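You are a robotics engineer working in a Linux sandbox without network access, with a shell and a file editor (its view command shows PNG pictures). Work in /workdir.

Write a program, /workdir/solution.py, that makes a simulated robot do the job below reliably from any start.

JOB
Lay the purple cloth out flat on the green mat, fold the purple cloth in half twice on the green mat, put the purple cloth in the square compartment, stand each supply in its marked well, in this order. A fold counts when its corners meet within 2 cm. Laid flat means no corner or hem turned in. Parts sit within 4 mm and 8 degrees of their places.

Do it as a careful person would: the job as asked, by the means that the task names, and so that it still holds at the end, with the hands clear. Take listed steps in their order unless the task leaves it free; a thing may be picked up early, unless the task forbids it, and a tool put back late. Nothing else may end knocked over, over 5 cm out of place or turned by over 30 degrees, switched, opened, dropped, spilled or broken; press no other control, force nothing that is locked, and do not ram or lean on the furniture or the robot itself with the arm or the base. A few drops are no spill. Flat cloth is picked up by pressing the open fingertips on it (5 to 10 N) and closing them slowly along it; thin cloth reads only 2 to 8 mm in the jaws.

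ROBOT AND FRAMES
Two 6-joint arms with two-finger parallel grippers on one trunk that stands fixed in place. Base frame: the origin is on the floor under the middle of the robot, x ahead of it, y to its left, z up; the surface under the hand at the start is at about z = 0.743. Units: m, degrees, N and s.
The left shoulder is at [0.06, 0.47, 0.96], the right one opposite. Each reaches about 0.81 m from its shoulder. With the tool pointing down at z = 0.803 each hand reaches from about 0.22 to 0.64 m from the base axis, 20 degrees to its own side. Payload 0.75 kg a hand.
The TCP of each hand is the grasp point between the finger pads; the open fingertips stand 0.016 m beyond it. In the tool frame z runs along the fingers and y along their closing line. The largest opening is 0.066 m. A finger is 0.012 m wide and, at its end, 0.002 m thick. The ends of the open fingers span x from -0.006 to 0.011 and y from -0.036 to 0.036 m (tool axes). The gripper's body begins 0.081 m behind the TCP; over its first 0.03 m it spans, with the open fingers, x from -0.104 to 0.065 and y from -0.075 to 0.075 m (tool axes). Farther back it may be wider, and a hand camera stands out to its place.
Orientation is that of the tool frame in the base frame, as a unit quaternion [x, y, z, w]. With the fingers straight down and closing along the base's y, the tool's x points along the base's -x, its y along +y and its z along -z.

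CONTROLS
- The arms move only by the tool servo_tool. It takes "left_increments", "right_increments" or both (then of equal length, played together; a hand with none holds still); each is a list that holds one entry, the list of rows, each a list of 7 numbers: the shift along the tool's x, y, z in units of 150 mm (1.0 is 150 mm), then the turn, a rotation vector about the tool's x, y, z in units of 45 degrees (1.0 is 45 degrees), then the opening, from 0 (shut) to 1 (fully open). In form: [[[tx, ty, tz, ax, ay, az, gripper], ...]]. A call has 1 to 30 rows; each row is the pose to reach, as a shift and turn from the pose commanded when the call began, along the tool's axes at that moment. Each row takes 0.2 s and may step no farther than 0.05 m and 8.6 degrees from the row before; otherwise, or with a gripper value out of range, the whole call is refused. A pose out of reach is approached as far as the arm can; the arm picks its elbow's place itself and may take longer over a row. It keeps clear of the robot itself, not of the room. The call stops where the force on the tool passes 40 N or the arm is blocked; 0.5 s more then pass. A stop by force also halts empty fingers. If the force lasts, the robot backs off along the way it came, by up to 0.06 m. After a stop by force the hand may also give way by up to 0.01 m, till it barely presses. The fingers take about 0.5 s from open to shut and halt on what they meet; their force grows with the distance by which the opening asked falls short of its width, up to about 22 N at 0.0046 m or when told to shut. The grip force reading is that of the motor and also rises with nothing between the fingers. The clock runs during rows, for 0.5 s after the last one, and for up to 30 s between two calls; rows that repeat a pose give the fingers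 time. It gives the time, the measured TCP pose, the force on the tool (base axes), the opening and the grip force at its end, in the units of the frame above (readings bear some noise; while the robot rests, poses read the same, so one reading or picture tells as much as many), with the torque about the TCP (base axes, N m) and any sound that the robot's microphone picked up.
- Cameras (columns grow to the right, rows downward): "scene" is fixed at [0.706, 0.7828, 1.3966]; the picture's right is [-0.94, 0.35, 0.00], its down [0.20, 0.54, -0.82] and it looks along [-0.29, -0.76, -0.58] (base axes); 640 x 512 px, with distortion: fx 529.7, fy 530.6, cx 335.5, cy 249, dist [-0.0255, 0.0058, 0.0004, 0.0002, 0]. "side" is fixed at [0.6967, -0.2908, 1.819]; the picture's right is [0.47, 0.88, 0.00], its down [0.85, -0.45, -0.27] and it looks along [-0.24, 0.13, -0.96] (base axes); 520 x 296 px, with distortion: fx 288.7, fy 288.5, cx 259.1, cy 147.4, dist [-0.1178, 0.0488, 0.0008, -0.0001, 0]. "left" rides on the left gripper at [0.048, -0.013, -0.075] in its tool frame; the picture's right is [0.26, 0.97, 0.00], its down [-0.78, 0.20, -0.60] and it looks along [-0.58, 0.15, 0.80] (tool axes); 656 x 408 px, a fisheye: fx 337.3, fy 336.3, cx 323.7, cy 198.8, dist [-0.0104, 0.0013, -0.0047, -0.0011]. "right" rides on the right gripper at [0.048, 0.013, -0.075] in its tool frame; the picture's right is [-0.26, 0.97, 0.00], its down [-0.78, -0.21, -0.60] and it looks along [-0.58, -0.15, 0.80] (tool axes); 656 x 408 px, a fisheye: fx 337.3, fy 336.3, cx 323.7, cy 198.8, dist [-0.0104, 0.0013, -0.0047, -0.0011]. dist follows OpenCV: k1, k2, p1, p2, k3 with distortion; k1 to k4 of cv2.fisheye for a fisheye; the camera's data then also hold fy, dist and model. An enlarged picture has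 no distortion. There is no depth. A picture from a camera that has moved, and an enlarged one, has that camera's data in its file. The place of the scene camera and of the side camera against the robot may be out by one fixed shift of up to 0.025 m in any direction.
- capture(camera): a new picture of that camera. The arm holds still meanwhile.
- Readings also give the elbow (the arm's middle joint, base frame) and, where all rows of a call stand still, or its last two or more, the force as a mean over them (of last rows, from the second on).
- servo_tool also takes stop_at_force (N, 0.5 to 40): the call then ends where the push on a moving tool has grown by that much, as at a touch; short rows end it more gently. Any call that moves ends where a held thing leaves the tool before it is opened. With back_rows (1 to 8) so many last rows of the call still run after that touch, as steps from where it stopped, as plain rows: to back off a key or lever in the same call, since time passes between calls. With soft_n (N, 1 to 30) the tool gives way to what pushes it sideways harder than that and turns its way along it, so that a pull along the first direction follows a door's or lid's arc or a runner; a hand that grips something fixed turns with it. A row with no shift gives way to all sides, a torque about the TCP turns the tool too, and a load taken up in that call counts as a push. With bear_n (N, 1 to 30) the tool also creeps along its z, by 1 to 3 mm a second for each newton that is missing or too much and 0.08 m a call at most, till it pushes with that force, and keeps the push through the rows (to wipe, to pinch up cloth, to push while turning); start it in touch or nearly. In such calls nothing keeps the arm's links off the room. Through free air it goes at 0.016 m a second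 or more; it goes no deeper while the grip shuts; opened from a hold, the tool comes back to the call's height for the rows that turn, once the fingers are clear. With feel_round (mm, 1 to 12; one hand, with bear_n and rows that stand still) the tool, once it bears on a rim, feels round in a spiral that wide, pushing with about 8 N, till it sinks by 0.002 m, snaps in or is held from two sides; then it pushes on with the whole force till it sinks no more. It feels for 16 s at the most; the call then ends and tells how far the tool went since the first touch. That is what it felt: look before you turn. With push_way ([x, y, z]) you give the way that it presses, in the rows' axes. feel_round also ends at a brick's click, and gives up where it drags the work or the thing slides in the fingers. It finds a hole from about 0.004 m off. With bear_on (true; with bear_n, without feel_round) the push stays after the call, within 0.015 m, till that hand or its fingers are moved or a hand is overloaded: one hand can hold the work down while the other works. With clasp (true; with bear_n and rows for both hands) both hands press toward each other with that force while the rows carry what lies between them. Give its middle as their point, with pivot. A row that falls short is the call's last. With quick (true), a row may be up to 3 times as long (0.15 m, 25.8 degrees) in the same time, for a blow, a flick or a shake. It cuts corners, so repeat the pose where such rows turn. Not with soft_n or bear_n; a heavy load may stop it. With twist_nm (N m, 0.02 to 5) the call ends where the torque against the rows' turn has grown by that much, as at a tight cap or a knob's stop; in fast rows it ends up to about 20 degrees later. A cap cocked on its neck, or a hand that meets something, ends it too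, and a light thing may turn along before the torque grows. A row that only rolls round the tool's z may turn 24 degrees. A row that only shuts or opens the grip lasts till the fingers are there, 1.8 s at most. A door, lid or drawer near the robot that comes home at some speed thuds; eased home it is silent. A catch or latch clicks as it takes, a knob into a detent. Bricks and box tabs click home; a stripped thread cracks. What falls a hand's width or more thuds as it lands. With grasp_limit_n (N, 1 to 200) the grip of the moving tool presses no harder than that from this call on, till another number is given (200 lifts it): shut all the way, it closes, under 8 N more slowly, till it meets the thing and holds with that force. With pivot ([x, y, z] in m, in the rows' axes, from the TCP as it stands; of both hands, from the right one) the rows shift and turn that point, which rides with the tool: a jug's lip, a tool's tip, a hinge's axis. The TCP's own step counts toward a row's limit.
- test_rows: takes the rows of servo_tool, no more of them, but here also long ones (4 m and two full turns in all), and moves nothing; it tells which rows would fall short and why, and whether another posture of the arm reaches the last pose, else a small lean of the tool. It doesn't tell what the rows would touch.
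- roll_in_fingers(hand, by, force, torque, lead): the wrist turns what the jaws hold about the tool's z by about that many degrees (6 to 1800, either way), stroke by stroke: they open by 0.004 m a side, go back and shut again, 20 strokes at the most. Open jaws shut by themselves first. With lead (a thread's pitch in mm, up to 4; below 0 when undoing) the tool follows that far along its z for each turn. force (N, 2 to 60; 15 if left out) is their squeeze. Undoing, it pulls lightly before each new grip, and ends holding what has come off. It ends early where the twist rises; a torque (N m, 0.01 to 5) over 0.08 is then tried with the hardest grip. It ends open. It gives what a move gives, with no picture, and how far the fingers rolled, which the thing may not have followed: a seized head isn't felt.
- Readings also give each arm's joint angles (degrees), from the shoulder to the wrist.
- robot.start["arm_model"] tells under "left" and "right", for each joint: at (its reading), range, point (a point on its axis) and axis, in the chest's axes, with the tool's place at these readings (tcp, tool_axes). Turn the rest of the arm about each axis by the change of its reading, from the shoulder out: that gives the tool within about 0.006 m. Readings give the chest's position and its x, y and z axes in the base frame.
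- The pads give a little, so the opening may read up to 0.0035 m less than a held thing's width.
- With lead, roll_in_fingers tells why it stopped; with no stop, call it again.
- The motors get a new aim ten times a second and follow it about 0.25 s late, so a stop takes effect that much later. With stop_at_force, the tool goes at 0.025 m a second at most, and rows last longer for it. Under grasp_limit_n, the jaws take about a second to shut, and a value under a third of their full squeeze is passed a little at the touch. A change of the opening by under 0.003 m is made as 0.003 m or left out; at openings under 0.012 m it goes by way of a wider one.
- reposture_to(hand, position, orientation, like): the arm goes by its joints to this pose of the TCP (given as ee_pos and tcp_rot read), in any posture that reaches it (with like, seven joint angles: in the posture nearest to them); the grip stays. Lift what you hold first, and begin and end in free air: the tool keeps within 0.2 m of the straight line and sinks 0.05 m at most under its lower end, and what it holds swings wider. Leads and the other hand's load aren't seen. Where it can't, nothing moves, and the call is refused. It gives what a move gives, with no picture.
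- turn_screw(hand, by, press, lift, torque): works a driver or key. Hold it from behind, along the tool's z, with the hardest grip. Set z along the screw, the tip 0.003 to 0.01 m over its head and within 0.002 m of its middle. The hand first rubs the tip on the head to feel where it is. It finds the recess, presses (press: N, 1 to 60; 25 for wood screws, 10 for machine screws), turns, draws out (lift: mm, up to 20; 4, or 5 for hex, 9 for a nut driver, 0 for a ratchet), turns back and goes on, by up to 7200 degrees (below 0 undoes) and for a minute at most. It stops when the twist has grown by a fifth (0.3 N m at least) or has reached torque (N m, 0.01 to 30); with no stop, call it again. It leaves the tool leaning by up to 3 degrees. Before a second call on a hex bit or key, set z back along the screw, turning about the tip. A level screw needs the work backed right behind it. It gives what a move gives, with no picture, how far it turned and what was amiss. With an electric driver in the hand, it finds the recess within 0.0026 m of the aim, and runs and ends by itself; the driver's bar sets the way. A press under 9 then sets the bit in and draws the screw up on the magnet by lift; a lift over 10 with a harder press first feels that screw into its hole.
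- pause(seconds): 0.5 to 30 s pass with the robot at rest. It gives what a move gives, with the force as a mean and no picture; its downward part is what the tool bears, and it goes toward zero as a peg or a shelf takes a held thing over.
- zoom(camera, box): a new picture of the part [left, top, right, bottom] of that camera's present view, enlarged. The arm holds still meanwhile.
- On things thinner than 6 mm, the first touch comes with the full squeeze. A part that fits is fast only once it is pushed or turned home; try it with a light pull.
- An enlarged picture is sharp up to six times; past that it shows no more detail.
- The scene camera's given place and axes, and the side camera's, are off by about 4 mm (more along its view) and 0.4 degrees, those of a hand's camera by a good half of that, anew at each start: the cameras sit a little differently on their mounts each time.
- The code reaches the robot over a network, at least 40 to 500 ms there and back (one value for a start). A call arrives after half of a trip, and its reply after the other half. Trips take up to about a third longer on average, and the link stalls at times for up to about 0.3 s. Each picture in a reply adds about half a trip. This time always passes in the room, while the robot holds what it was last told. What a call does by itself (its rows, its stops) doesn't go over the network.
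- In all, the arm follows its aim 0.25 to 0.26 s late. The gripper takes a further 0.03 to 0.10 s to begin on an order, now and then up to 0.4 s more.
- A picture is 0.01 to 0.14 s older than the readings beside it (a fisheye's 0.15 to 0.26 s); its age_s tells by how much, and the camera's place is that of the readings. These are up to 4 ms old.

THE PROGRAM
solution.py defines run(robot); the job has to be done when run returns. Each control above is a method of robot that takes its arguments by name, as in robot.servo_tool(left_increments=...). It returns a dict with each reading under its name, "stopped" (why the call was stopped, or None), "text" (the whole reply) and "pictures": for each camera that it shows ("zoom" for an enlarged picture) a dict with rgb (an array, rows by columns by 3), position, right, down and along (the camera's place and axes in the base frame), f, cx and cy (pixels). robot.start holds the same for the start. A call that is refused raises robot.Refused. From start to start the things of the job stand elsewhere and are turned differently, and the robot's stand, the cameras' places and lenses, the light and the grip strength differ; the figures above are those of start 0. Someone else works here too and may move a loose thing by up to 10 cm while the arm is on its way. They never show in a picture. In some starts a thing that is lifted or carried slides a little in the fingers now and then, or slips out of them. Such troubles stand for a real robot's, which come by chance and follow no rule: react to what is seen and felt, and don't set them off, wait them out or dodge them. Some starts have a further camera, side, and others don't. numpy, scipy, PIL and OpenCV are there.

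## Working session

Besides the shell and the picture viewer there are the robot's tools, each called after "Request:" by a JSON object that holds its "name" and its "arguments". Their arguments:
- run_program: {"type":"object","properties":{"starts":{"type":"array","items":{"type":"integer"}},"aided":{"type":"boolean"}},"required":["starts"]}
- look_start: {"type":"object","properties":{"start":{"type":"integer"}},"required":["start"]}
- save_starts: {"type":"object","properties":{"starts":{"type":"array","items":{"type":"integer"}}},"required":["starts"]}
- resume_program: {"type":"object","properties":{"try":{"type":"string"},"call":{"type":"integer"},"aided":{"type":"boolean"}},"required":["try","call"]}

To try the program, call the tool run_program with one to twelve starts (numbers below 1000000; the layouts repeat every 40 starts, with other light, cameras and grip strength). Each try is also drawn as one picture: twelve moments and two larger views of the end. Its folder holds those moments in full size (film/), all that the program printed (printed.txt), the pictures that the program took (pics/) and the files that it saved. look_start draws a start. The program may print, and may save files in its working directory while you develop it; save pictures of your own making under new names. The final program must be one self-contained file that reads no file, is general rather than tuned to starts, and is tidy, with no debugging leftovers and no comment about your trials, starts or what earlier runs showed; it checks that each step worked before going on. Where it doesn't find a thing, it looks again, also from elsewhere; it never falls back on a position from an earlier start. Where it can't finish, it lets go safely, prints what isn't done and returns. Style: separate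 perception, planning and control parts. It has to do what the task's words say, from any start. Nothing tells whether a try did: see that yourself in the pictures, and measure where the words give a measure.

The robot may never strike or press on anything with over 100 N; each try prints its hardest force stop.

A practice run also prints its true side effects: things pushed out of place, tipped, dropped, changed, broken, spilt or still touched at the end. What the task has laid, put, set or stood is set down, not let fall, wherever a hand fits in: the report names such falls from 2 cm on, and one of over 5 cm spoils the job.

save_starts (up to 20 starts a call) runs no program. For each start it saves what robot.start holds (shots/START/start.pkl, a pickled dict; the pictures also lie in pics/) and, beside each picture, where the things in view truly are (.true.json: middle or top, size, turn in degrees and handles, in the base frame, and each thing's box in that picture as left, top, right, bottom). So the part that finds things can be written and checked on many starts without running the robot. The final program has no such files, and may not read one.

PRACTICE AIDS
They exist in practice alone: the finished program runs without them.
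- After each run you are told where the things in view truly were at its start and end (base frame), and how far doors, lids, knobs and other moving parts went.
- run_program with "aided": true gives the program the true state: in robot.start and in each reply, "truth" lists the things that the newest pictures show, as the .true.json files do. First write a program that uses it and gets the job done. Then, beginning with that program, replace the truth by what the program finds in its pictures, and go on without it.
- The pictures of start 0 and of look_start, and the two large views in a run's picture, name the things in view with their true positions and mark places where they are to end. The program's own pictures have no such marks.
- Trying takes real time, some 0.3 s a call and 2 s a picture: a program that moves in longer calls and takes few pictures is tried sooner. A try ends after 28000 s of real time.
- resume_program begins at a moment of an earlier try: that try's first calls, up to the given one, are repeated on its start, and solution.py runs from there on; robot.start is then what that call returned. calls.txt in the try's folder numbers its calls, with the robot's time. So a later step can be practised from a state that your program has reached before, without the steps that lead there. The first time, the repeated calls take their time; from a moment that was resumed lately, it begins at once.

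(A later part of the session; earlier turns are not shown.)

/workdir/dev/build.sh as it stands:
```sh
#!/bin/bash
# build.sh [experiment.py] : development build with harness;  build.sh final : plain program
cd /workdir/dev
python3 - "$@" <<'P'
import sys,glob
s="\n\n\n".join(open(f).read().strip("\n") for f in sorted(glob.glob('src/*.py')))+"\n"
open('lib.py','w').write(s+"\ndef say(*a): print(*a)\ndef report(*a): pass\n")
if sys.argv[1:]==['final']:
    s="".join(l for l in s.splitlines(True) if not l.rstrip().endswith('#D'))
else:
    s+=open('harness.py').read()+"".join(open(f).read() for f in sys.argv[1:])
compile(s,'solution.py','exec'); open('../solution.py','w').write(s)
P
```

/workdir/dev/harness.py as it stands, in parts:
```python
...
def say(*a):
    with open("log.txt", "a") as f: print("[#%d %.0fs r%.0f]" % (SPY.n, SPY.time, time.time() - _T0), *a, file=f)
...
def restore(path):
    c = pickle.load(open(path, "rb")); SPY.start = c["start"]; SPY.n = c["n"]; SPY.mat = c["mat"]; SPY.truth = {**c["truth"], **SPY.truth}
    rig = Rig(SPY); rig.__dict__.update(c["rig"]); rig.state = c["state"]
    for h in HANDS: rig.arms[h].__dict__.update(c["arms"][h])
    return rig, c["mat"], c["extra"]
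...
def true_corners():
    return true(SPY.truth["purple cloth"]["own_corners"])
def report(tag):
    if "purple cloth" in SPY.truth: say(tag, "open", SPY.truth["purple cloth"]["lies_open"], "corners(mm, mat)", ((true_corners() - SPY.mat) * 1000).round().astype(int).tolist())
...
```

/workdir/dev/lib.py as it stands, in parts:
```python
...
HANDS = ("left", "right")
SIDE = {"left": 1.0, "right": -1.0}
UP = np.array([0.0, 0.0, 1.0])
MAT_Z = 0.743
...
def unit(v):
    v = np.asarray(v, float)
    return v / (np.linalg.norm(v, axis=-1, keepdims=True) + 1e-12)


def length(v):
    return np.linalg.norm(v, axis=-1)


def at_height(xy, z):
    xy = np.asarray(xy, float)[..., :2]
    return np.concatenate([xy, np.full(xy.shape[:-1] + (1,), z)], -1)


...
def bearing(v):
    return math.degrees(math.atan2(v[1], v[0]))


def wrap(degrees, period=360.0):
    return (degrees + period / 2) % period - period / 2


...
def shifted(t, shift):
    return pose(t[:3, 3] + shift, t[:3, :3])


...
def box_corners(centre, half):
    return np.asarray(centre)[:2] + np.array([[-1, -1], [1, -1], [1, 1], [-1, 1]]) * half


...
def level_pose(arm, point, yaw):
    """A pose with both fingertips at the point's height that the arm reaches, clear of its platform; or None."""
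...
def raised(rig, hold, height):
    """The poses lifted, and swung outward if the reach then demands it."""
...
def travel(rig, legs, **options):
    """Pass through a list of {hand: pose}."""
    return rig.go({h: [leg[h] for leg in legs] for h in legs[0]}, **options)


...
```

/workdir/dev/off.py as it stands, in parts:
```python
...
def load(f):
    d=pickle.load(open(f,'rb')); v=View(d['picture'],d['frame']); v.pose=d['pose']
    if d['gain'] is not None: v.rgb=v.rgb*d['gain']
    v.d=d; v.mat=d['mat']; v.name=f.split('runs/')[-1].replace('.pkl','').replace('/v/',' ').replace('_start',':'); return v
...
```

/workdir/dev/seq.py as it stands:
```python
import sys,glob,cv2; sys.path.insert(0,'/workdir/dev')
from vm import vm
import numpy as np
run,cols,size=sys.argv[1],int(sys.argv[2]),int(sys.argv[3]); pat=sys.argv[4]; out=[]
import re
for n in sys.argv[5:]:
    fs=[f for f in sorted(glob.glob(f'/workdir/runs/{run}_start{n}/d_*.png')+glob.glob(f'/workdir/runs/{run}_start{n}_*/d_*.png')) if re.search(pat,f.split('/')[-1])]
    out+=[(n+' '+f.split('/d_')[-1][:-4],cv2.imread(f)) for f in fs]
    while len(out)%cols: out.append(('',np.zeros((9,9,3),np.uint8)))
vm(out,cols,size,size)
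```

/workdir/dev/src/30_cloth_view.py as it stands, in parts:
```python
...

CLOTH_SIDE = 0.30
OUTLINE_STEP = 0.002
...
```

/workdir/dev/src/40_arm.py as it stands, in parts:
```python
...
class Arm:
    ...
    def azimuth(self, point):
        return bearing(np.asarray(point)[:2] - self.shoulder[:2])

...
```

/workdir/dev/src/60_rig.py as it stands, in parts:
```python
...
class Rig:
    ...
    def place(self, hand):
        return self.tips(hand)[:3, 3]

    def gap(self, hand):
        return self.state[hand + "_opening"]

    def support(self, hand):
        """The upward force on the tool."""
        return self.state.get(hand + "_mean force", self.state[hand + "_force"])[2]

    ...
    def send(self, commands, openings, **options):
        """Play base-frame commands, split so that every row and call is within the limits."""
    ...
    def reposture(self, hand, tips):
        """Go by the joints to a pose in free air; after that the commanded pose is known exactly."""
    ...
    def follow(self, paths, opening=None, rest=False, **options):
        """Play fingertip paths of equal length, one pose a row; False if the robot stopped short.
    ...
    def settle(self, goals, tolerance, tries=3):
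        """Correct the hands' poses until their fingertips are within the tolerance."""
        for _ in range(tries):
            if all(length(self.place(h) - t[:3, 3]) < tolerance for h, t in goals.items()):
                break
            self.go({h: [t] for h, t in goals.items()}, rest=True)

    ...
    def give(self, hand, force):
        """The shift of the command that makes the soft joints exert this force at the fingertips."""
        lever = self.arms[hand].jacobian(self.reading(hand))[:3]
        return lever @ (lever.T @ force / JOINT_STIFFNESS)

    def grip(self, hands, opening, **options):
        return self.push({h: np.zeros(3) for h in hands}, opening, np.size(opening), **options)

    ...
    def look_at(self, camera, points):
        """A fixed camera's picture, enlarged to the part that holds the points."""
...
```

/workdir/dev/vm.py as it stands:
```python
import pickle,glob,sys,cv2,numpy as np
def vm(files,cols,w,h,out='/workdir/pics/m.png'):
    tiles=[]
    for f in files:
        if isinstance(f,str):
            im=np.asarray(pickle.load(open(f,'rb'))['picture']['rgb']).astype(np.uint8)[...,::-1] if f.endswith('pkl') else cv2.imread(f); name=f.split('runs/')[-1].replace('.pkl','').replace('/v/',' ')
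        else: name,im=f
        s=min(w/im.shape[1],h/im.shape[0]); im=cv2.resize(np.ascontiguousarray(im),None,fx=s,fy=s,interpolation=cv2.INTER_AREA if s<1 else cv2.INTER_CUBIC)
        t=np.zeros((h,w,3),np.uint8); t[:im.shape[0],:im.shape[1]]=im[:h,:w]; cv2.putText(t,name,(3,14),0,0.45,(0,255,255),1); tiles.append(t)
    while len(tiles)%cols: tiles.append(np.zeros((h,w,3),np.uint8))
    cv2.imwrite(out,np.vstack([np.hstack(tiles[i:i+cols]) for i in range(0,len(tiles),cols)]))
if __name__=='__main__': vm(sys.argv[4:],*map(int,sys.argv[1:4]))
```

View /workdir/pics/m.png

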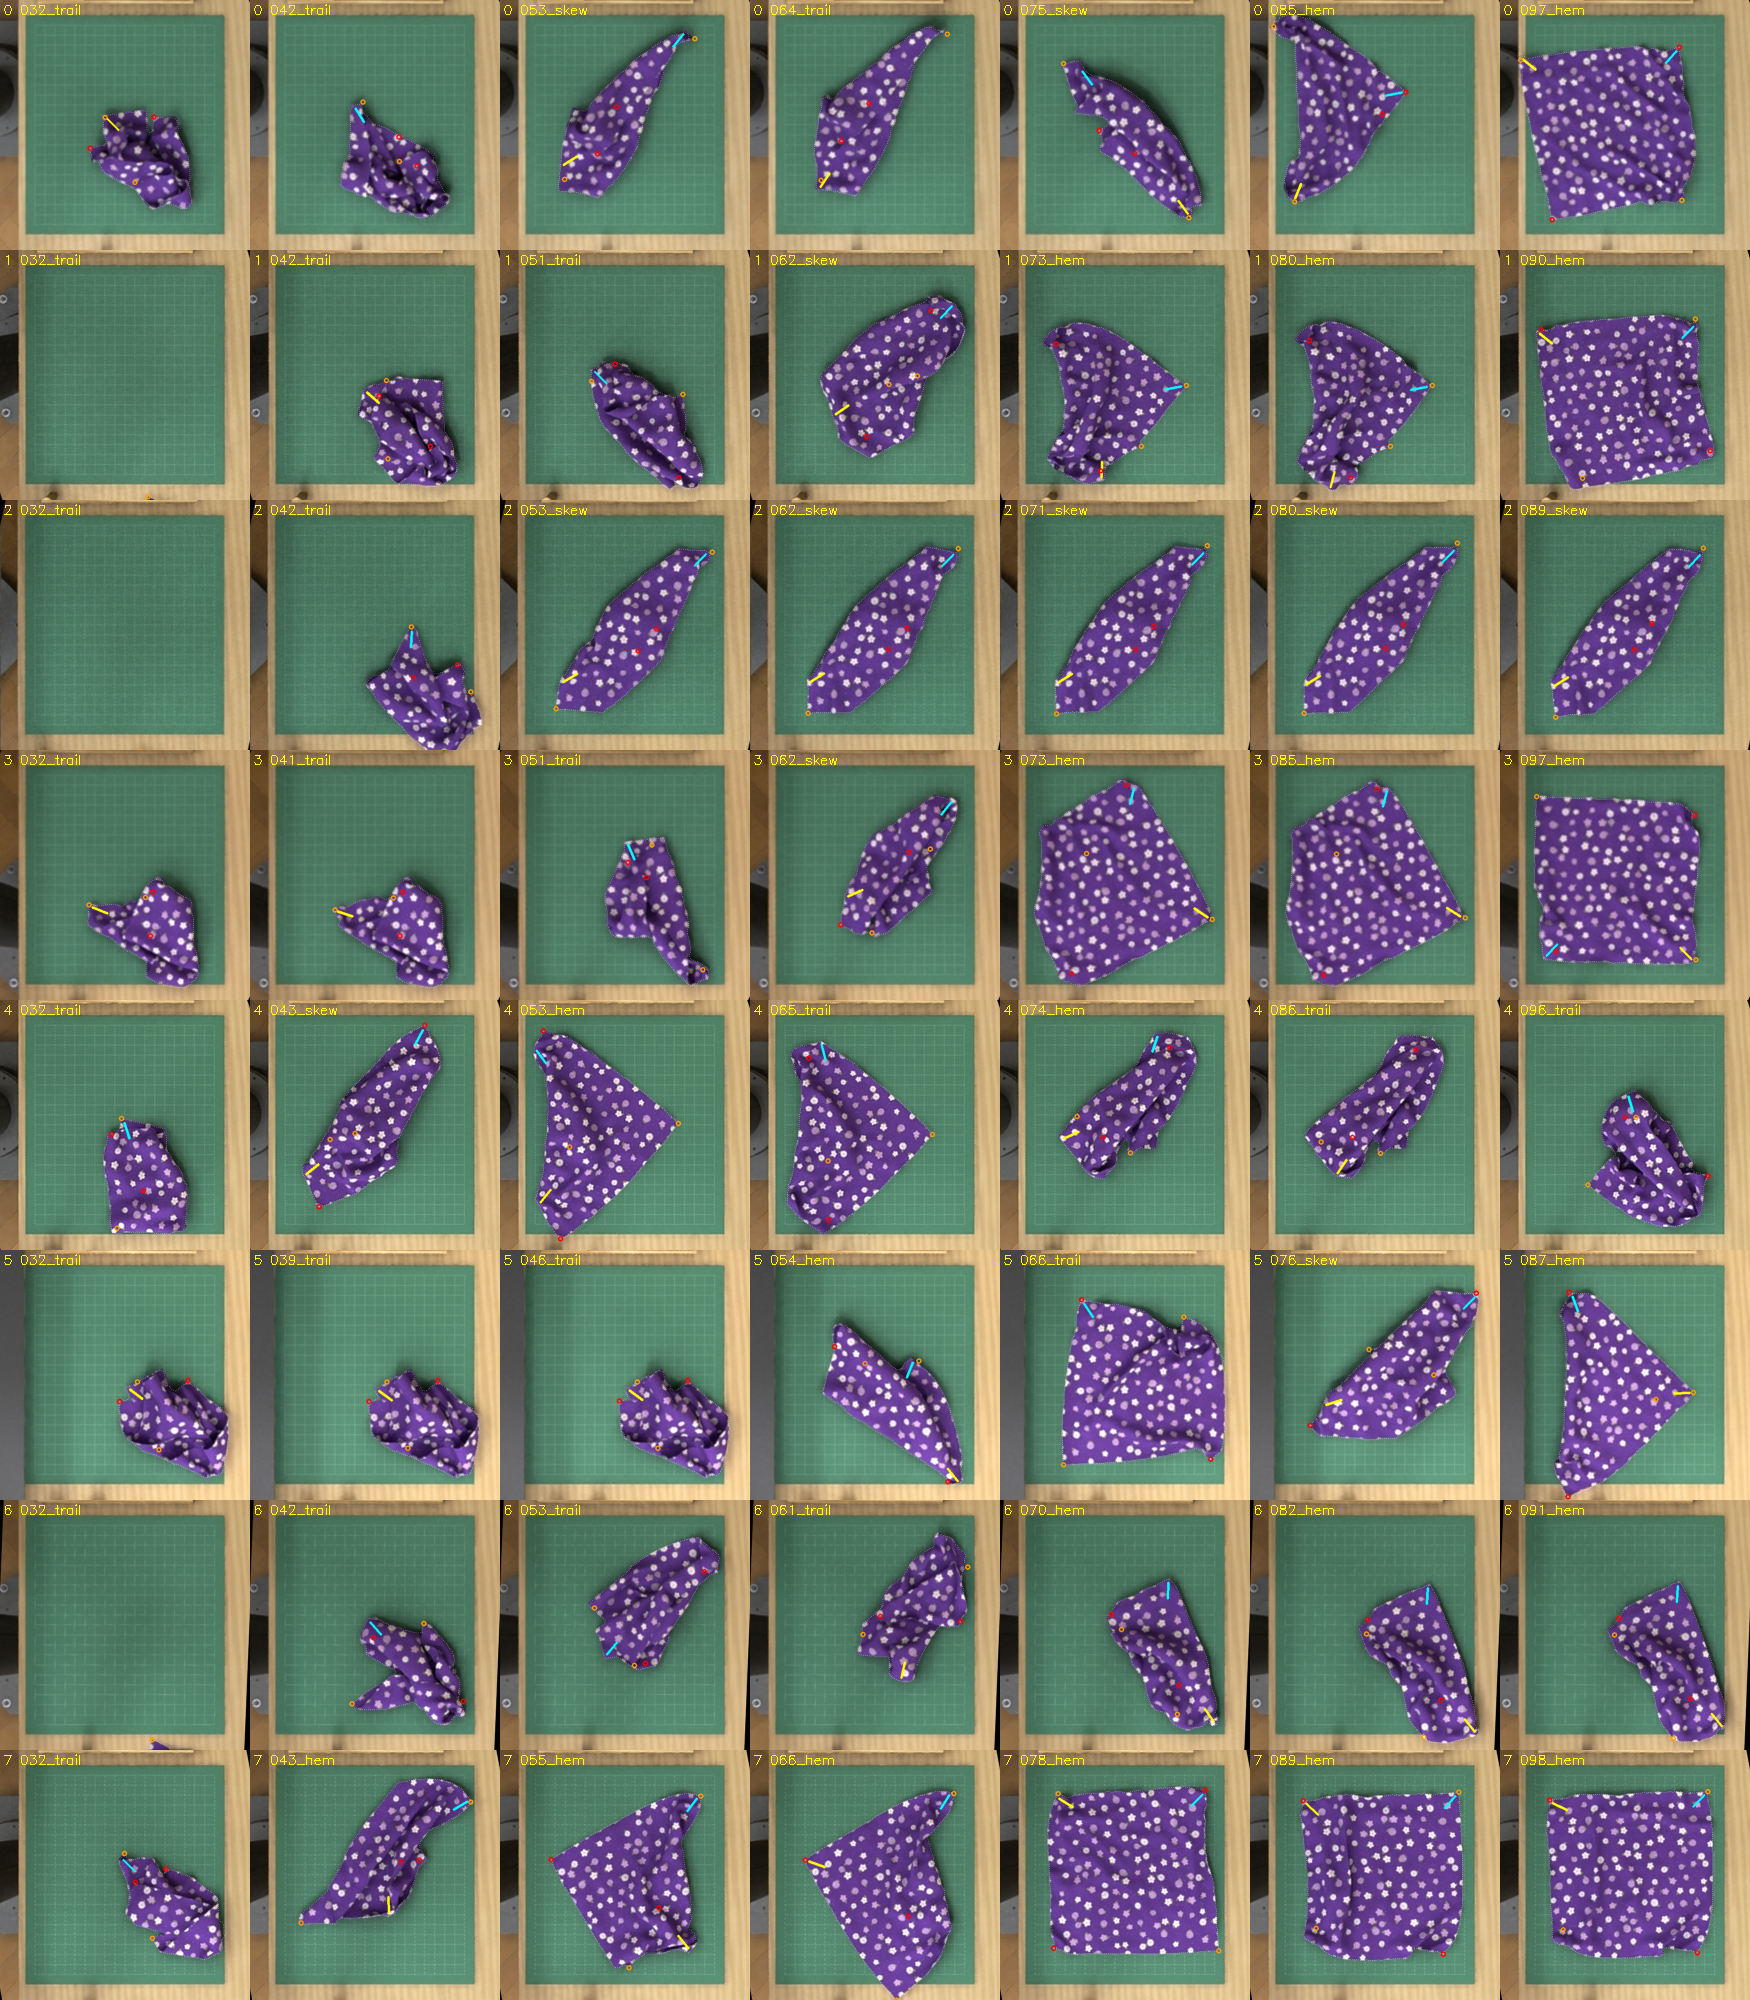

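```bash
cd /workdir; for n in 2 5 6 7; do echo == $n; grep -E "pinched|REPLY" runs/006_start$n/log.txt | sed 's/np.float64//g; s/[()]//g' | cut -c1-150; done; tail -3 runs/006_start1/log.txt | cut -c1-200; tail -4 runs/006_start1/calls.txt | cut -c1-200; python3 dev/seq.py 006 5 380 'sheet' 0 1 7
```

```text
== 2
[#36 54s r136] pinched {'l': [1.4, -1.1, 1.0]} [10.25, 0.008, -107.0, 0.0]
[#47 81s r229] pinched {'r': [-0.1, 3.7, 3.8]} [7.35, 0.0022, 3.0, 18.0]
[#58 107s r302] pinched {'l': [1.8, -1.3, 1.7], 'r': [-0.7, 0.1, 3.7]} [13.24, 0.0016, -121.0, 0.0, 2.13, 0.0, 44.0, 2.0]
[#67 122s r337] pinched {'l': [2.3, -1.2, 1.8], 'r': [3.5, -2.4, 2.8]} [13.3, 0.0, -122.0, 0.0, 11.68, 0.0, 43.0, 1.0]
[#76 142s r385] pinched {'l': [-0.1, -1.4, 2.0], 'r': [2.8, -1.7, 2.9]} [10.45, 0.0028, -123.0, 0.0, 7.41, 0.0, 43.0, 1.0]
[#85 161s r435] pinched {'l': [-0.5, -0.4, 1.6], 'r': [1.1, -0.9, 4.2]} [16.35, 0.0028, -123.0, 0.0, 0.52, 0.0, 42.0, 0.0]
[#93 180s r472] pinched {'l': [-0.6, 0.3, 1.7], 'r': [1.0, 0.6, 2.6]} [14.95, 0.0048, -123.0, 0.0, 4.36, 0.0028, 43.0, 0.0]
[#94 181s r480] REPLY servo_tool ['stopped in row 4 left hand: the held thing left the tool; the commanded pose is now the measured one']
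== 5
[#35 62s r180] pinched {'l': [4.7, -0.4, 3.9]} [9.58, 0.0, -52.0, 0.0]
[#42 76s r211] pinched {'l': [4.6, 0.0, 3.9]} [9.29, 0.0, -54.0, 0.0]
[#49 89s r242] pinched {'l': [5.4, 0.7, 3.9]} [10.26, 0.0013, -53.0, 0.0]
[#59 116s r313] pinched {'l': [-1.3, -5.4, 2.7], 'r': [1.3, -0.1, 2.3]} [11.58, 0.0029, -39.0, 0.0, 8.56, 0.0022, 21.0, 0.0]
[#70 141s r391] pinched {'r': [-0.3, -0.1, 1.3]} [13.02, 0.0048, -34.0, 0.0]
[#80 168s r470] pinched {'l': [0.0, -1.4, 2.5], 'r': [0.9, 0.4, 1.4]} [13.59, 0.0029, -109.0, 0.0, 8.47, 0.0026, 44.0, 0.0]
[#91 202s r567] pinched {'l': [-1.3, -2.5, 4.5], 'r': [0.9, 0.9, 1.3]} [8.11, 0.0006, -91.0, 25.0, 17.01, 0.0029, -21.0, 0.0]
== 6
[#36 51s r104] pinched {'l': [2.1, -0.4, -0.0]} [10.62, 0.0088, -106.0, 0.0]
[#47 78s r182] pinched {'r': [-1.9, 0.5, 1.5]} [4.34, 0.0021, 139.0, 0.0]
[#56 103s r258] pinched {'r': [0.4, -0.5, 4.1]} [4.57, 0.0057, 40.0, 0.0]
[#64 120s r316] pinched {'l': [0.3, -3.0, 2.1]} [9.55, 0.0023, 13.0, 4.0]
[#75 152s r414] pinched {'l': [0.6, -2.5, 4.2], 'r': [0.9, -1.0, 2.3]} [4.22, 0.0034, -36.0, 12.0, 9.4, 0.0057, 2.0, 0.0]
[#76 153s r422] REPLY servo_tool ['stopped in row 4 right hand: the held thing left the tool; the commanded pose is now the measured one']
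[#87 173s r478] pinched {'l': [-1.4, -3.4, 4.4], 'r': [0.8, 0.8, 2.7]} [6.3, 0.0046, -38.0, 14.0, 3.8, 0.0, 4.0, 4.0]
[#96 191s r529] pinched {'l': [0.4, 0.2, 4.6], 'r': [0.2, 0.1, 2.6]} [4.53, 0.0063, -39.0, 14.0, 7.08, 0.004, 4.0, 3.0]
[#97 193s r535] REPLY servo_tool ['stopped in row 4 right hand: the held thing left the tool; the commanded pose is now the measured one']
== 7
[#37 54s r172] pinched {'r': [1.1, 0.4, 1.6]} [7.41, 0.0016, 136.0, 0.0]
[#48 76s r240] pinched {'l': [1.0, 1.3, 3.6], 'r': [-0.6, 0.2, 2.4]} [4.51, 0.0018, -2.0, 5.0, 7.1, 0.0021, 59.0, 10.0]
[#59 100s r309] pinched {'l': [-2.0, -0.6, 2.9], 'r': [0.1, 3.2, 1.5]} [6.52, 0.0039, -37.0, 7.0, 6.35, 0.0029, 37.0, 0.0]
[#71 121s r374] pinched {'l': [0.2, 1.3, 2.7], 'r': [-0.1, 2.7, 1.5]} [5.42, 0.0021, -70.0, 0.0, 5.43, 0.0021, 33.0, 1.0]
[#82 147s r448] pinched {'l': [3.3, -3.8, 7.1], 'r': [1.9, 0.7, 1.4]} [9.78, 0.0044, -58.0, 36.0, 6.19, 0.0034, 42.0, 1.0]
[#94 176s r528] pinched {'l': [0.8, -1.0, 6.8], 'r': [0.3, -0.3, 2.0]} [5.56, 0.0029, -48.0, 33.0, 1.79, 0.0, 43.0, 3.0]
[#103 197s r570] pinched {'l': [2.2, -3.8, 6.6], 'r': [-0.9, 0.8, 1.6]} [9.76, 0.0042, -63.0, 31.0, 5.78, 0.0, 43.0, 2.0]
[#98 207s r590] laid {'l': [0.2, -0.9, 7.9], 'r': [1.2, 1.0, 2.2]} -1.0 0.26890404290373415 [[0.8, 0.0, 2.4], [1.1, 1.4, 2.9]]
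[#100 213s r599] CHECKPOINT flat
[#100 213s r599] END
97 203.2 s zoom
98 206.7 s servo_tool
99 207.6 s servo_tool
100 212.7 s servo_tool
```

View /workdir/pics/m.png

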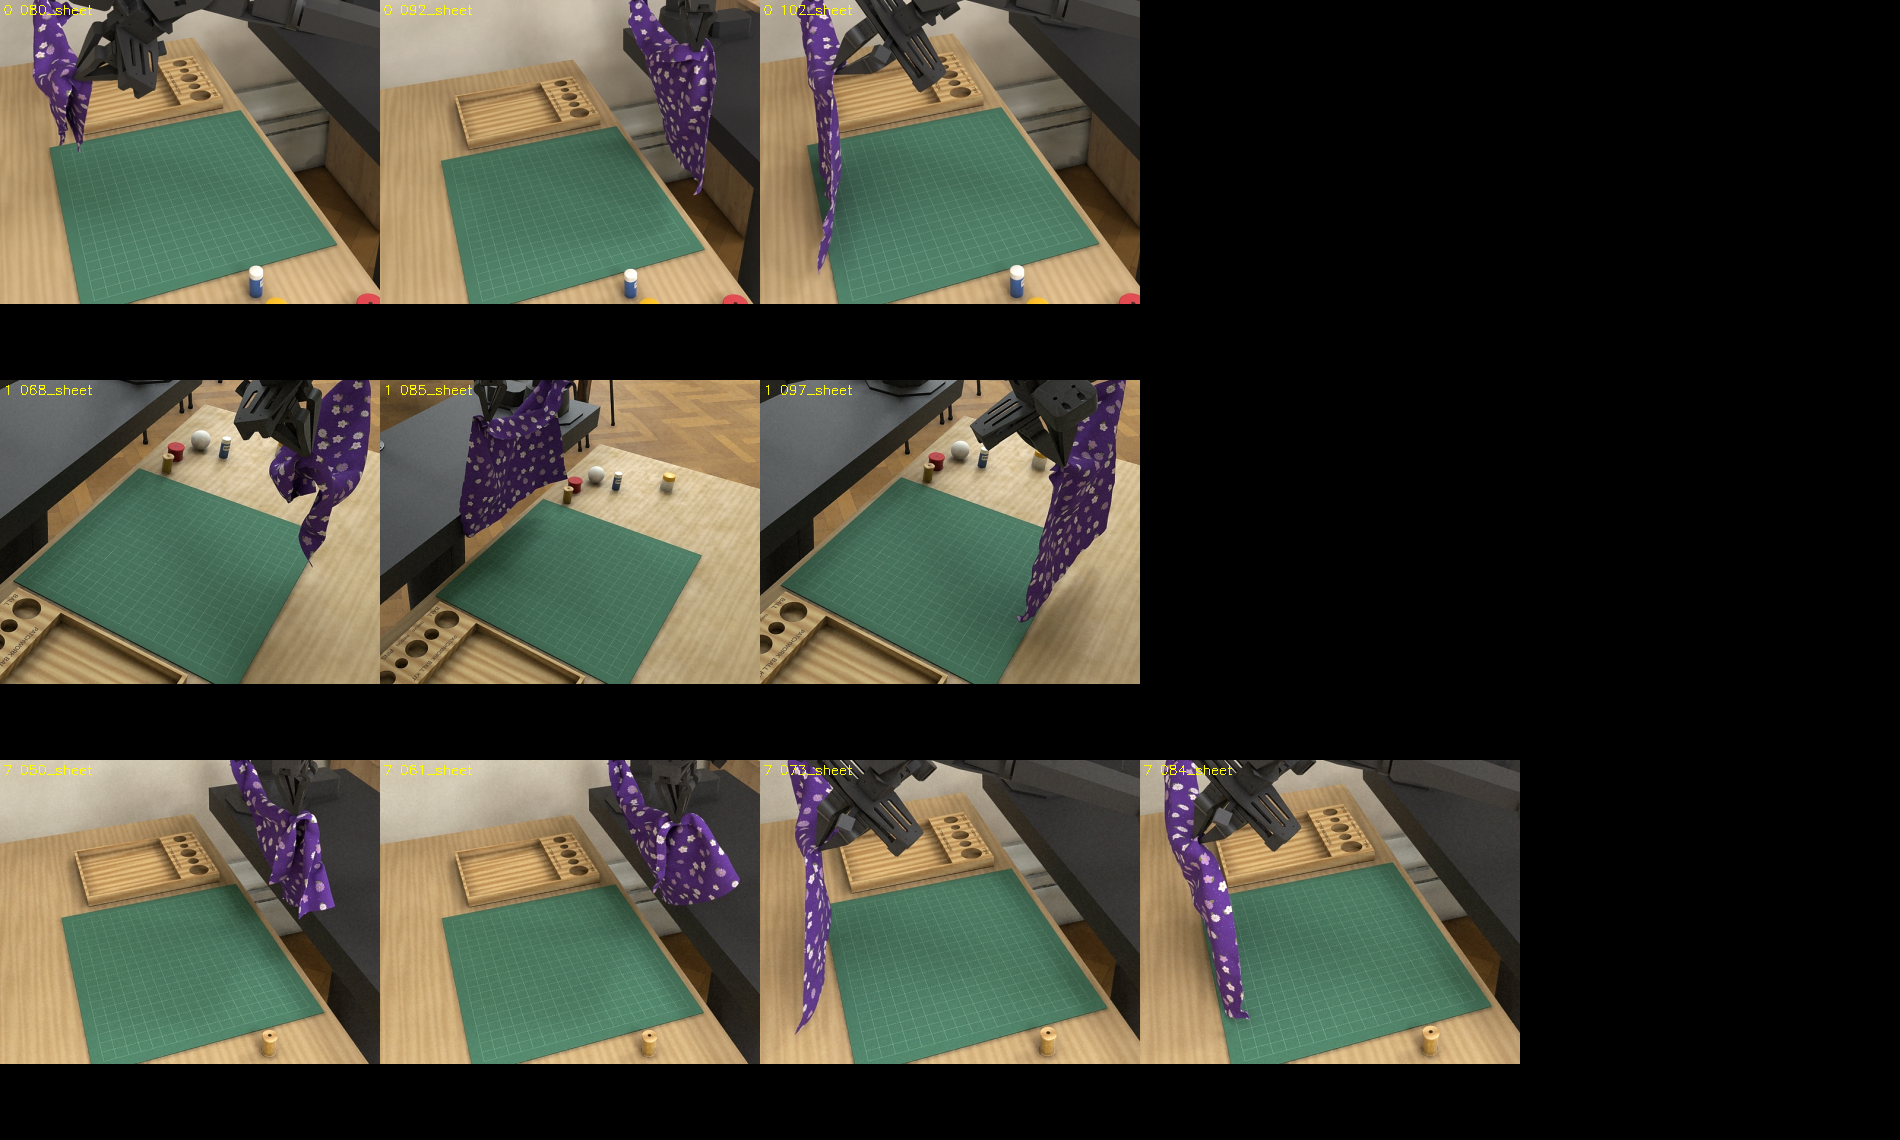

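```bash
cd /workdir/dev; sed -i 's/^CLOTH_SIDE = 0.30/CLOTH_SIDE = 0.325/' src/30_cloth_view.py; cat >> harness.py <<'E'
def resume():
    import glob
    for f in sorted(glob.glob("/workdir/runs/*/ck_*.pkl"), reverse=True):
        c = pickle.load(open(f, "rb"))
        if abs(c["state"]["time"] - SPY.start["time"]) < 0.11 and length(np.array(c["state"]["left_ee_pos"]) - SPY.start["left_ee_pos"]) < 0.003:
            say("RESUME", f); return restore(f)
    raise Exception("no checkpoint for %s in %s %s" % (SPY.start["time"], os.getcwd(), len(glob.glob("/workdir/runs/*/ck_*.pkl"))))
def keep(view, name):
    cv2.imwrite("d_%03d_%s.png" % (SPY.n, name), np.clip(view.rgb[..., ::-1] * 1.3, 0, 255).astype(np.uint8))
def closeup(rig, p, name, half=0.05, camera="scene"):
    keep(rig.look_at(camera, np.asarray(p) + np.array(list(itertools.product((-half, half), repeat=3)))), name)
def mm(v): return (np.asarray(v) * 1000).round().astype(int).tolist()
E
sed -i 's/^    return int(os.getcwd.*/    import re; return int(re.findall(r"start(\\d+)", os.getcwd())[-1])/' harness.py
cat > e3.py <<'E'
def corner_frame(h, near=True):
    cs = true_corners(); k = int((cs[:, 1] * SIDE[h] + (-1 if near else 1) * cs[:, 0]).argmax())
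    a, b = (unit((cs[j % 4] - cs[k]) * [1, 1, 0]) for j in (k + 1, k - 1))
    if abs(a[0]) < abs(b[0]): a, b = b, a
    return k, at_height(cs[k], MAT_Z), a, b
def trial(rig, kind, opening, close, force=7):
    hold, ks, c0 = {}, {}, true_corners()
    for h in HANDS:
        ks[h], c, ex, ey = corner_frame(h); d = unit(ex + ey)
        p, w = {"diag": (c + d * (0.010 + opening / 2), d), "x": (c + ex * (0.005 + opening / 2) + ey * 0.015, ex), "y": (c + ey * (0.005 + opening / 2) + ex * 0.015, ey),
                "cross": (c + d * (opening / 2 + 0.007), ex - ey), "xout": (c + ex * (-0.008 + opening / 2) + ey * 0.018, ex), "dout": (c + d * (-0.005 + opening / 2), d)}[kind]
        az = rig.arms[h].azimuth(p); hold[h] = level_pose(rig.arms[h], p, az + wrap(bearing(w) + 90 - az, 180))
    hover = {h: shifted(t, UP * 0.012) for h, t in hold.items()}
    travel(rig, [raised(rig, hold, 0.04), hover], opening=opening, rest=True, grasp_limit_n=200); rig.settle(hover, 0.003, 2)
    rig.follow({h: [shifted(t, UP * 0.003), shifted(t, rig.give(h, -UP * force))] for h, t in hold.items()}); f0 = [rig.support(h) for h in HANDS]; t0 = SPY.time
    if close == "lim": rig.grip(hold, 0.0, grasp_limit_n=30)
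    elif close == "fast": rig.grip(hold, 0.0)
    elif close == "steps": rig.grip(hold, np.linspace(opening, 0, 7)[1:])
    elif close == "wiggle": rig.send({h: [shifted(rig.command[h], UP * 0.0006 * (k % 2)) for k in range(10)] + [rig.command[h]] for h in HANDS}, {h: np.linspace(opening, 0, 11)[1:] for h in HANDS})
    g0 = [rig.gap(h) for h in HANDS]; t1 = SPY.time; f1 = [round(rig.support(h)) for h in HANDS]; name = "%s%d%s" % (kind, opening * 1000, close)
    ok = travel(rig, [{h: shifted(t, [0, 0.006 * SIDE[h], 0.07]) for h, t in hold.items()}])
    closeup(rig, rig.place("left"), name, 0.035)
    say(name, force, "F", f0, f1, "T %.1f" % (t1 - t0), "gap", g0, [rig.gap(h) for h in HANDS], "corner-tips", [mm(true_corners()[ks[h]] - rig.place(h)) for h in HANDS])
    home = {h: shifted(t, (HOME[h] - c0[ks[h]]) * [1, 1, 0] + UP * 0.003) for h, t in hold.items()}
    travel(rig, [home]); rig.grip(HANDS, opening + 0.004, grasp_limit_n=200); travel(rig, [raised(rig, home, 0.04)])
    for h in list(rig.adrift): rig.reposture(h, shifted(home[h], UP * 0.08))
    say("   after", [mm(true_corners()[ks[h]] - HOME[h]) for h in HANDS], SPY.truth["purple cloth"]["lies_open"])
def experiment(robot):
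    global HOME
    rig, mat, _ = resume(); report("resumed"); HOME = {h: corner_frame(h)[1] for h in HANDS}
    for dx in (-0.085, 0.085):
        for dy in (-0.085, 0.085): rig.look_at("side", at_height(box_corners(true_corners().mean(0) + [dx, dy, 0], 0.09), MAT_Z))
    for kind in ("x", "diag", "y", "cross", "xout"):
        for opening, close in ((0.045, "wiggle"), (0.045, "lim"), (0.032, "wiggle"), (0.032, "fast")): trial(rig, kind, opening, close)
E
./build.sh e3.py
```

```text
(no output)
```

Request:
{"name": "resume_program", "arguments": {"try": "006_start1", "call": 100, "aided": true}}

```text
start 1: the program ran to its end; ended at 492 s after 160 calls; force stops 0; side effects: none; picture: runs/007_start1/film.png
truly, at the start (base frame, m): purple cloth middle [0.511, 0.307, 0.759], its own corners [[0.429, 0.35, 0.741], [0.479, 0.272, 0.741], [0.472, 0.205, 0.741], [0.633, 0.333, 0.743]], 22% lying open; green mat top [0.425, -0.04, 0.743], turned -90.0 degrees; square compartment top [0.452, -0.395, 0.745], turned -90.0 degrees; small foam ball middle [0.295, 0.341, 0.762], turned 97.0 degrees; small glue pot middle [0.466, 0.413, 0.761], turned -123.0 degrees; blue pin tube middle [0.356, 0.336, 0.764], turned 62.0 degrees; red ribbon roll middle [0.268, 0.268, 0.755], turned 174.0 degrees; gold thread bobbin middle [0.28, 0.205, 0.76], turned 173.0 degrees
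truly, at the end (base frame, m): purple cloth middle [0.328, -0.037, 0.751], its own corners [[0.269, -0.157, 0.76], [0.25, 0.134, 0.744], [0.417, 0.131, 0.744], [0.407, -0.194, 0.744]], 47% lying open; green mat top [0.425, -0.04, 0.743], turned -90.0 degrees; square compartment top [0.452, -0.395, 0.745], turned -90.0 degrees; small foam ball middle [0.295, 0.341, 0.762], turned 97.0 degrees; small glue pot middle [0.466, 0.413, 0.761], turned -123.0 degrees; blue pin tube middle [0.356, 0.336, 0.764], turned 62.0 degrees; red ribbon roll middle [0.268, 0.268, 0.755], turned 174.0 degrees; gold thread bobbin middle [0.28, 0.205, 0.76], turned 173.0 degrees; wooden kit case middle [0.41, -0.395, 0.752], turned -90.0 degrees
TypeError: 'NoneType' object is not subscriptable
```

```bash
cd /workdir; cut -c1-190 runs/007_start1/log.txt | head -50; python3 dev/seq.py 007 6 320 '.' 1
```

```text
[#0 213s r460] RESUME /workdir/runs/006_start1/ck_flat.pkl
[#100 213s r460] resumed open 0.95 corners(mm, mat) [[-148, -112, 2], [-155, 198, 1], [168, 220, 1], [146, -100, 1]]
[#111 230s r505] x45wiggle 7 F [15.6, 20.6] [14, 18] T 8.0 gap [0.0061, 0.0025] [0.0023, 0.0023] corner-tips [[-13, 8, -6], [-24, -27, -11]]
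[#114 233s r515]    after [[9, -3, 1], [10, -13, 1]] 0.87
[#119 243s r554] x45lim 7 F [16.6, 18.8] [12, 17] T 5.6 gap [0.0038, 0.0041] [0.0038, 0.0023] corner-tips [[-8, 4, -9], [-9, -16, -22]]
[#122 247s r563]    after [[-5, -6, 3], [-23, -2, 11]] 0.74
[#127 259s r611] x32wiggle 7 F [18.6, 17.9] [17, 13] T 8.2 gap [0.0025, 0.007] [0.0025, 0.0022] corner-tips [[-14, 8, -5], [1, -18, -1]]
[#130 262s r621]    after [[16, 2, 1], [-2, -7, 12]] 0.74
[#135 272s r651] x32fast 7 F [12.6, 20.7] [16, 17] T 5.6 gap [0.0034, 0.0056] [0.0032, 0.0029] corner-tips [[-11, 7, -7], [0, -1, 10]]
[#138 275s r662]    after [[-8, 6, 1], [20, 6, 2]] 0.7
[#141 285s r683] REPLY servo_tool ['stopped in row 9 (left hand): the held thing left the tool; the commanded pose is now the measured one']
[#143 286s r690] diag45wiggle 7 F [14.0, 16.8] [5, 5] T 3.8 gap [0.0034, 0.0094] [0.0032, 0.0029] corner-tips [[-6, 9, -9], [4, -15, -7]]
[#148 292s r708]    after [[11, 1, 1], [8, 6, 1]] 0.67
[#155 308s r762] diag45lim 7 F [10.2, 15.7] [9, 16] T 5.5 gap [0.0056, 0.0059] [0.0052, 0.0029] corner-tips [[-10, 7, -8], [14, -1, -58]]
[#158 312s r779]    after [[3, -12, 1], [18, -2, 1]] 0.6
[#162 323s r807] REPLY servo_tool ['stopped in row 4 (left hand): the held thing left the tool; the commanded pose is now the measured one']
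[#164 324s r815] diag32wiggle 7 F [18.4, 19.5] [7, 5] T 2.4 gap [0.0176, 0.0182] [0.0022, 0.0025] corner-tips [[-30, 11, -73], [-10, -11, -69]]
[#169 329s r834]    after [[-14, -7, 1], [4, -1, 1]] 0.61
[#174 339s r892] diag32fast 7 F [18.3, 17.7] [16, 17] T 5.6 gap [0.0025, 0.0065] [0.0023, 0.0025] corner-tips [[-24, 17, -44], [-7, -2, -59]]
[#177 347s r931]    after [[-23, 17, 1], [-1, 17, 1]] 0.58
[#183 364s r1011] y45wiggle 7 F [17.6, 16.1] [10, 10] T 8.8 gap [0.0025, 0.0083] [0.0025, 0.0076] corner-tips [[-36, 29, 4], [-21, 6, -67]]
[#186 368s r1027]    after [[-32, 19, 1], [-9, 25, 7]] 0.6
[#191 374s r1052] y45lim 7 F [13.7, 14.9] [15, 14] T 2.2 gap [0.0083, 0.004] [0.0031, 0.0038] corner-tips [[-34, 4, -9], [-49, 9, -64]]
[#194 377s r1065]    after [[-18, -10, 1], [-72, 48, -55]] 0.58
[#199 390s r1114] y32wiggle 7 F [19.6, 19.6] [17, 18] T 7.7 gap [0.002, 0.0049] [0.002, 0.0043] corner-tips [[-17, 17, -13], [-26, -9, -60]]
[#202 394s r1127]    after [[1, 11, 1], [-74, 33, -40]] 0.59
[#208 404s r1159] y32fast 7 F [17.5, 16.6] [16, 19] T 5.6 gap [0.0076, 0.0061] [0.0056, 0.002] corner-tips [[-18, 15, -16], [-23, -15, -38]]
[#211 409s r1179]    after [[-14, -15, 16], [-39, -8, 4]] 0.51
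[#216 422s r1226] cross45wiggle 7 F [17.9, 19.9] [14, 16] T 8.2 gap [0.0025, 0.0031] [0.0027, 0.0029] corner-tips [[-4, 14, 22], [-24, -10, 15]]
[#219 426s r1240]    after [[-15, -16, 16], [-5, -1, 7]] 0.47
[#224 436s r1286] cross45lim 7 F [17.6, 20.4] [14, 16] T 5.6 gap [0.0027, 0.0034] [0.0025, 0.0032] corner-tips [[-5, 18, 16], [-26, -7, 11]]
[#227 440s r1305]    after [[-13, -12, 13], [-3, 1, 27]] 0.46
[#232 451s r1359] cross32wiggle 7 F [18.9, 17.7] [16, 13] T 7.8 gap [0.002, 0.0034] [0.002, 0.0034] corner-tips [[-7, 7, 17], [-24, -5, 4]]
[#235 455s r1376]    after [[-34, -29, 25], [-4, -1, 18]] 0.48
[#240 464s r1418] cross32fast 7 F [17.9, 13.2] [14, 17] T 5.6 gap [0.0023, 0.0068] [0.0023, 0.0029] corner-tips [[-12, 21, 22], [-1, -1, 19]]
[#243 469s r1434]    after [[-14, -1, 4], [1, 16, 25]] 0.46
[#248 477s r1463] xout45wiggle 7 F [17.8, 19.1] [13, 15] T 3.6 gap [0.0022, 0.0034] [0.002, 0.0032] corner-tips [[-6, 20, 11], [-3, -8, 17]]
[#251 481s r1477]    after [[-1, -8, 2], [12, 10, 31]] 0.46
[#257 488s r1505] xout45lim 7 F [15.4, 16.7] [14, 15] T 2.1 gap [0.0018, 0.0041] [0.0018, 0.004] corner-tips [[0, 15, 20], [-17, -14, 19]]
[#260 492s r1521]    after [[-20, -24, 1], [-8, -5, 17]] 0.47
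[#260 492s r1521] Traceback (most recent call last):
  File "solution.py", line 1194, in run
    try: (globals().get("experiment") or _main)(SPY)
         ~~~~~~~~~~~~~~~~~~~~~~~~~~~~~~~~~~~~~~^^^^^
  File "solution.py", line 1263, in experiment
    for opening, close in ((0.045, "wiggle"), (0.045, "lim"), (0.032, "wiggle"), (0.032, "fast")): trial(rig, kind, opening, close)
                                                                                                   ~~~~~^^^^^^^^^^^^^^^^^^^^^^^^^^^
  File "solution.py", line 1242, in trial
    hover = {h: shifted(t, UP * 0.012) for h, t in hold.items()}
                ~~~~~~~^^^^^^^^^^^^^^^
```

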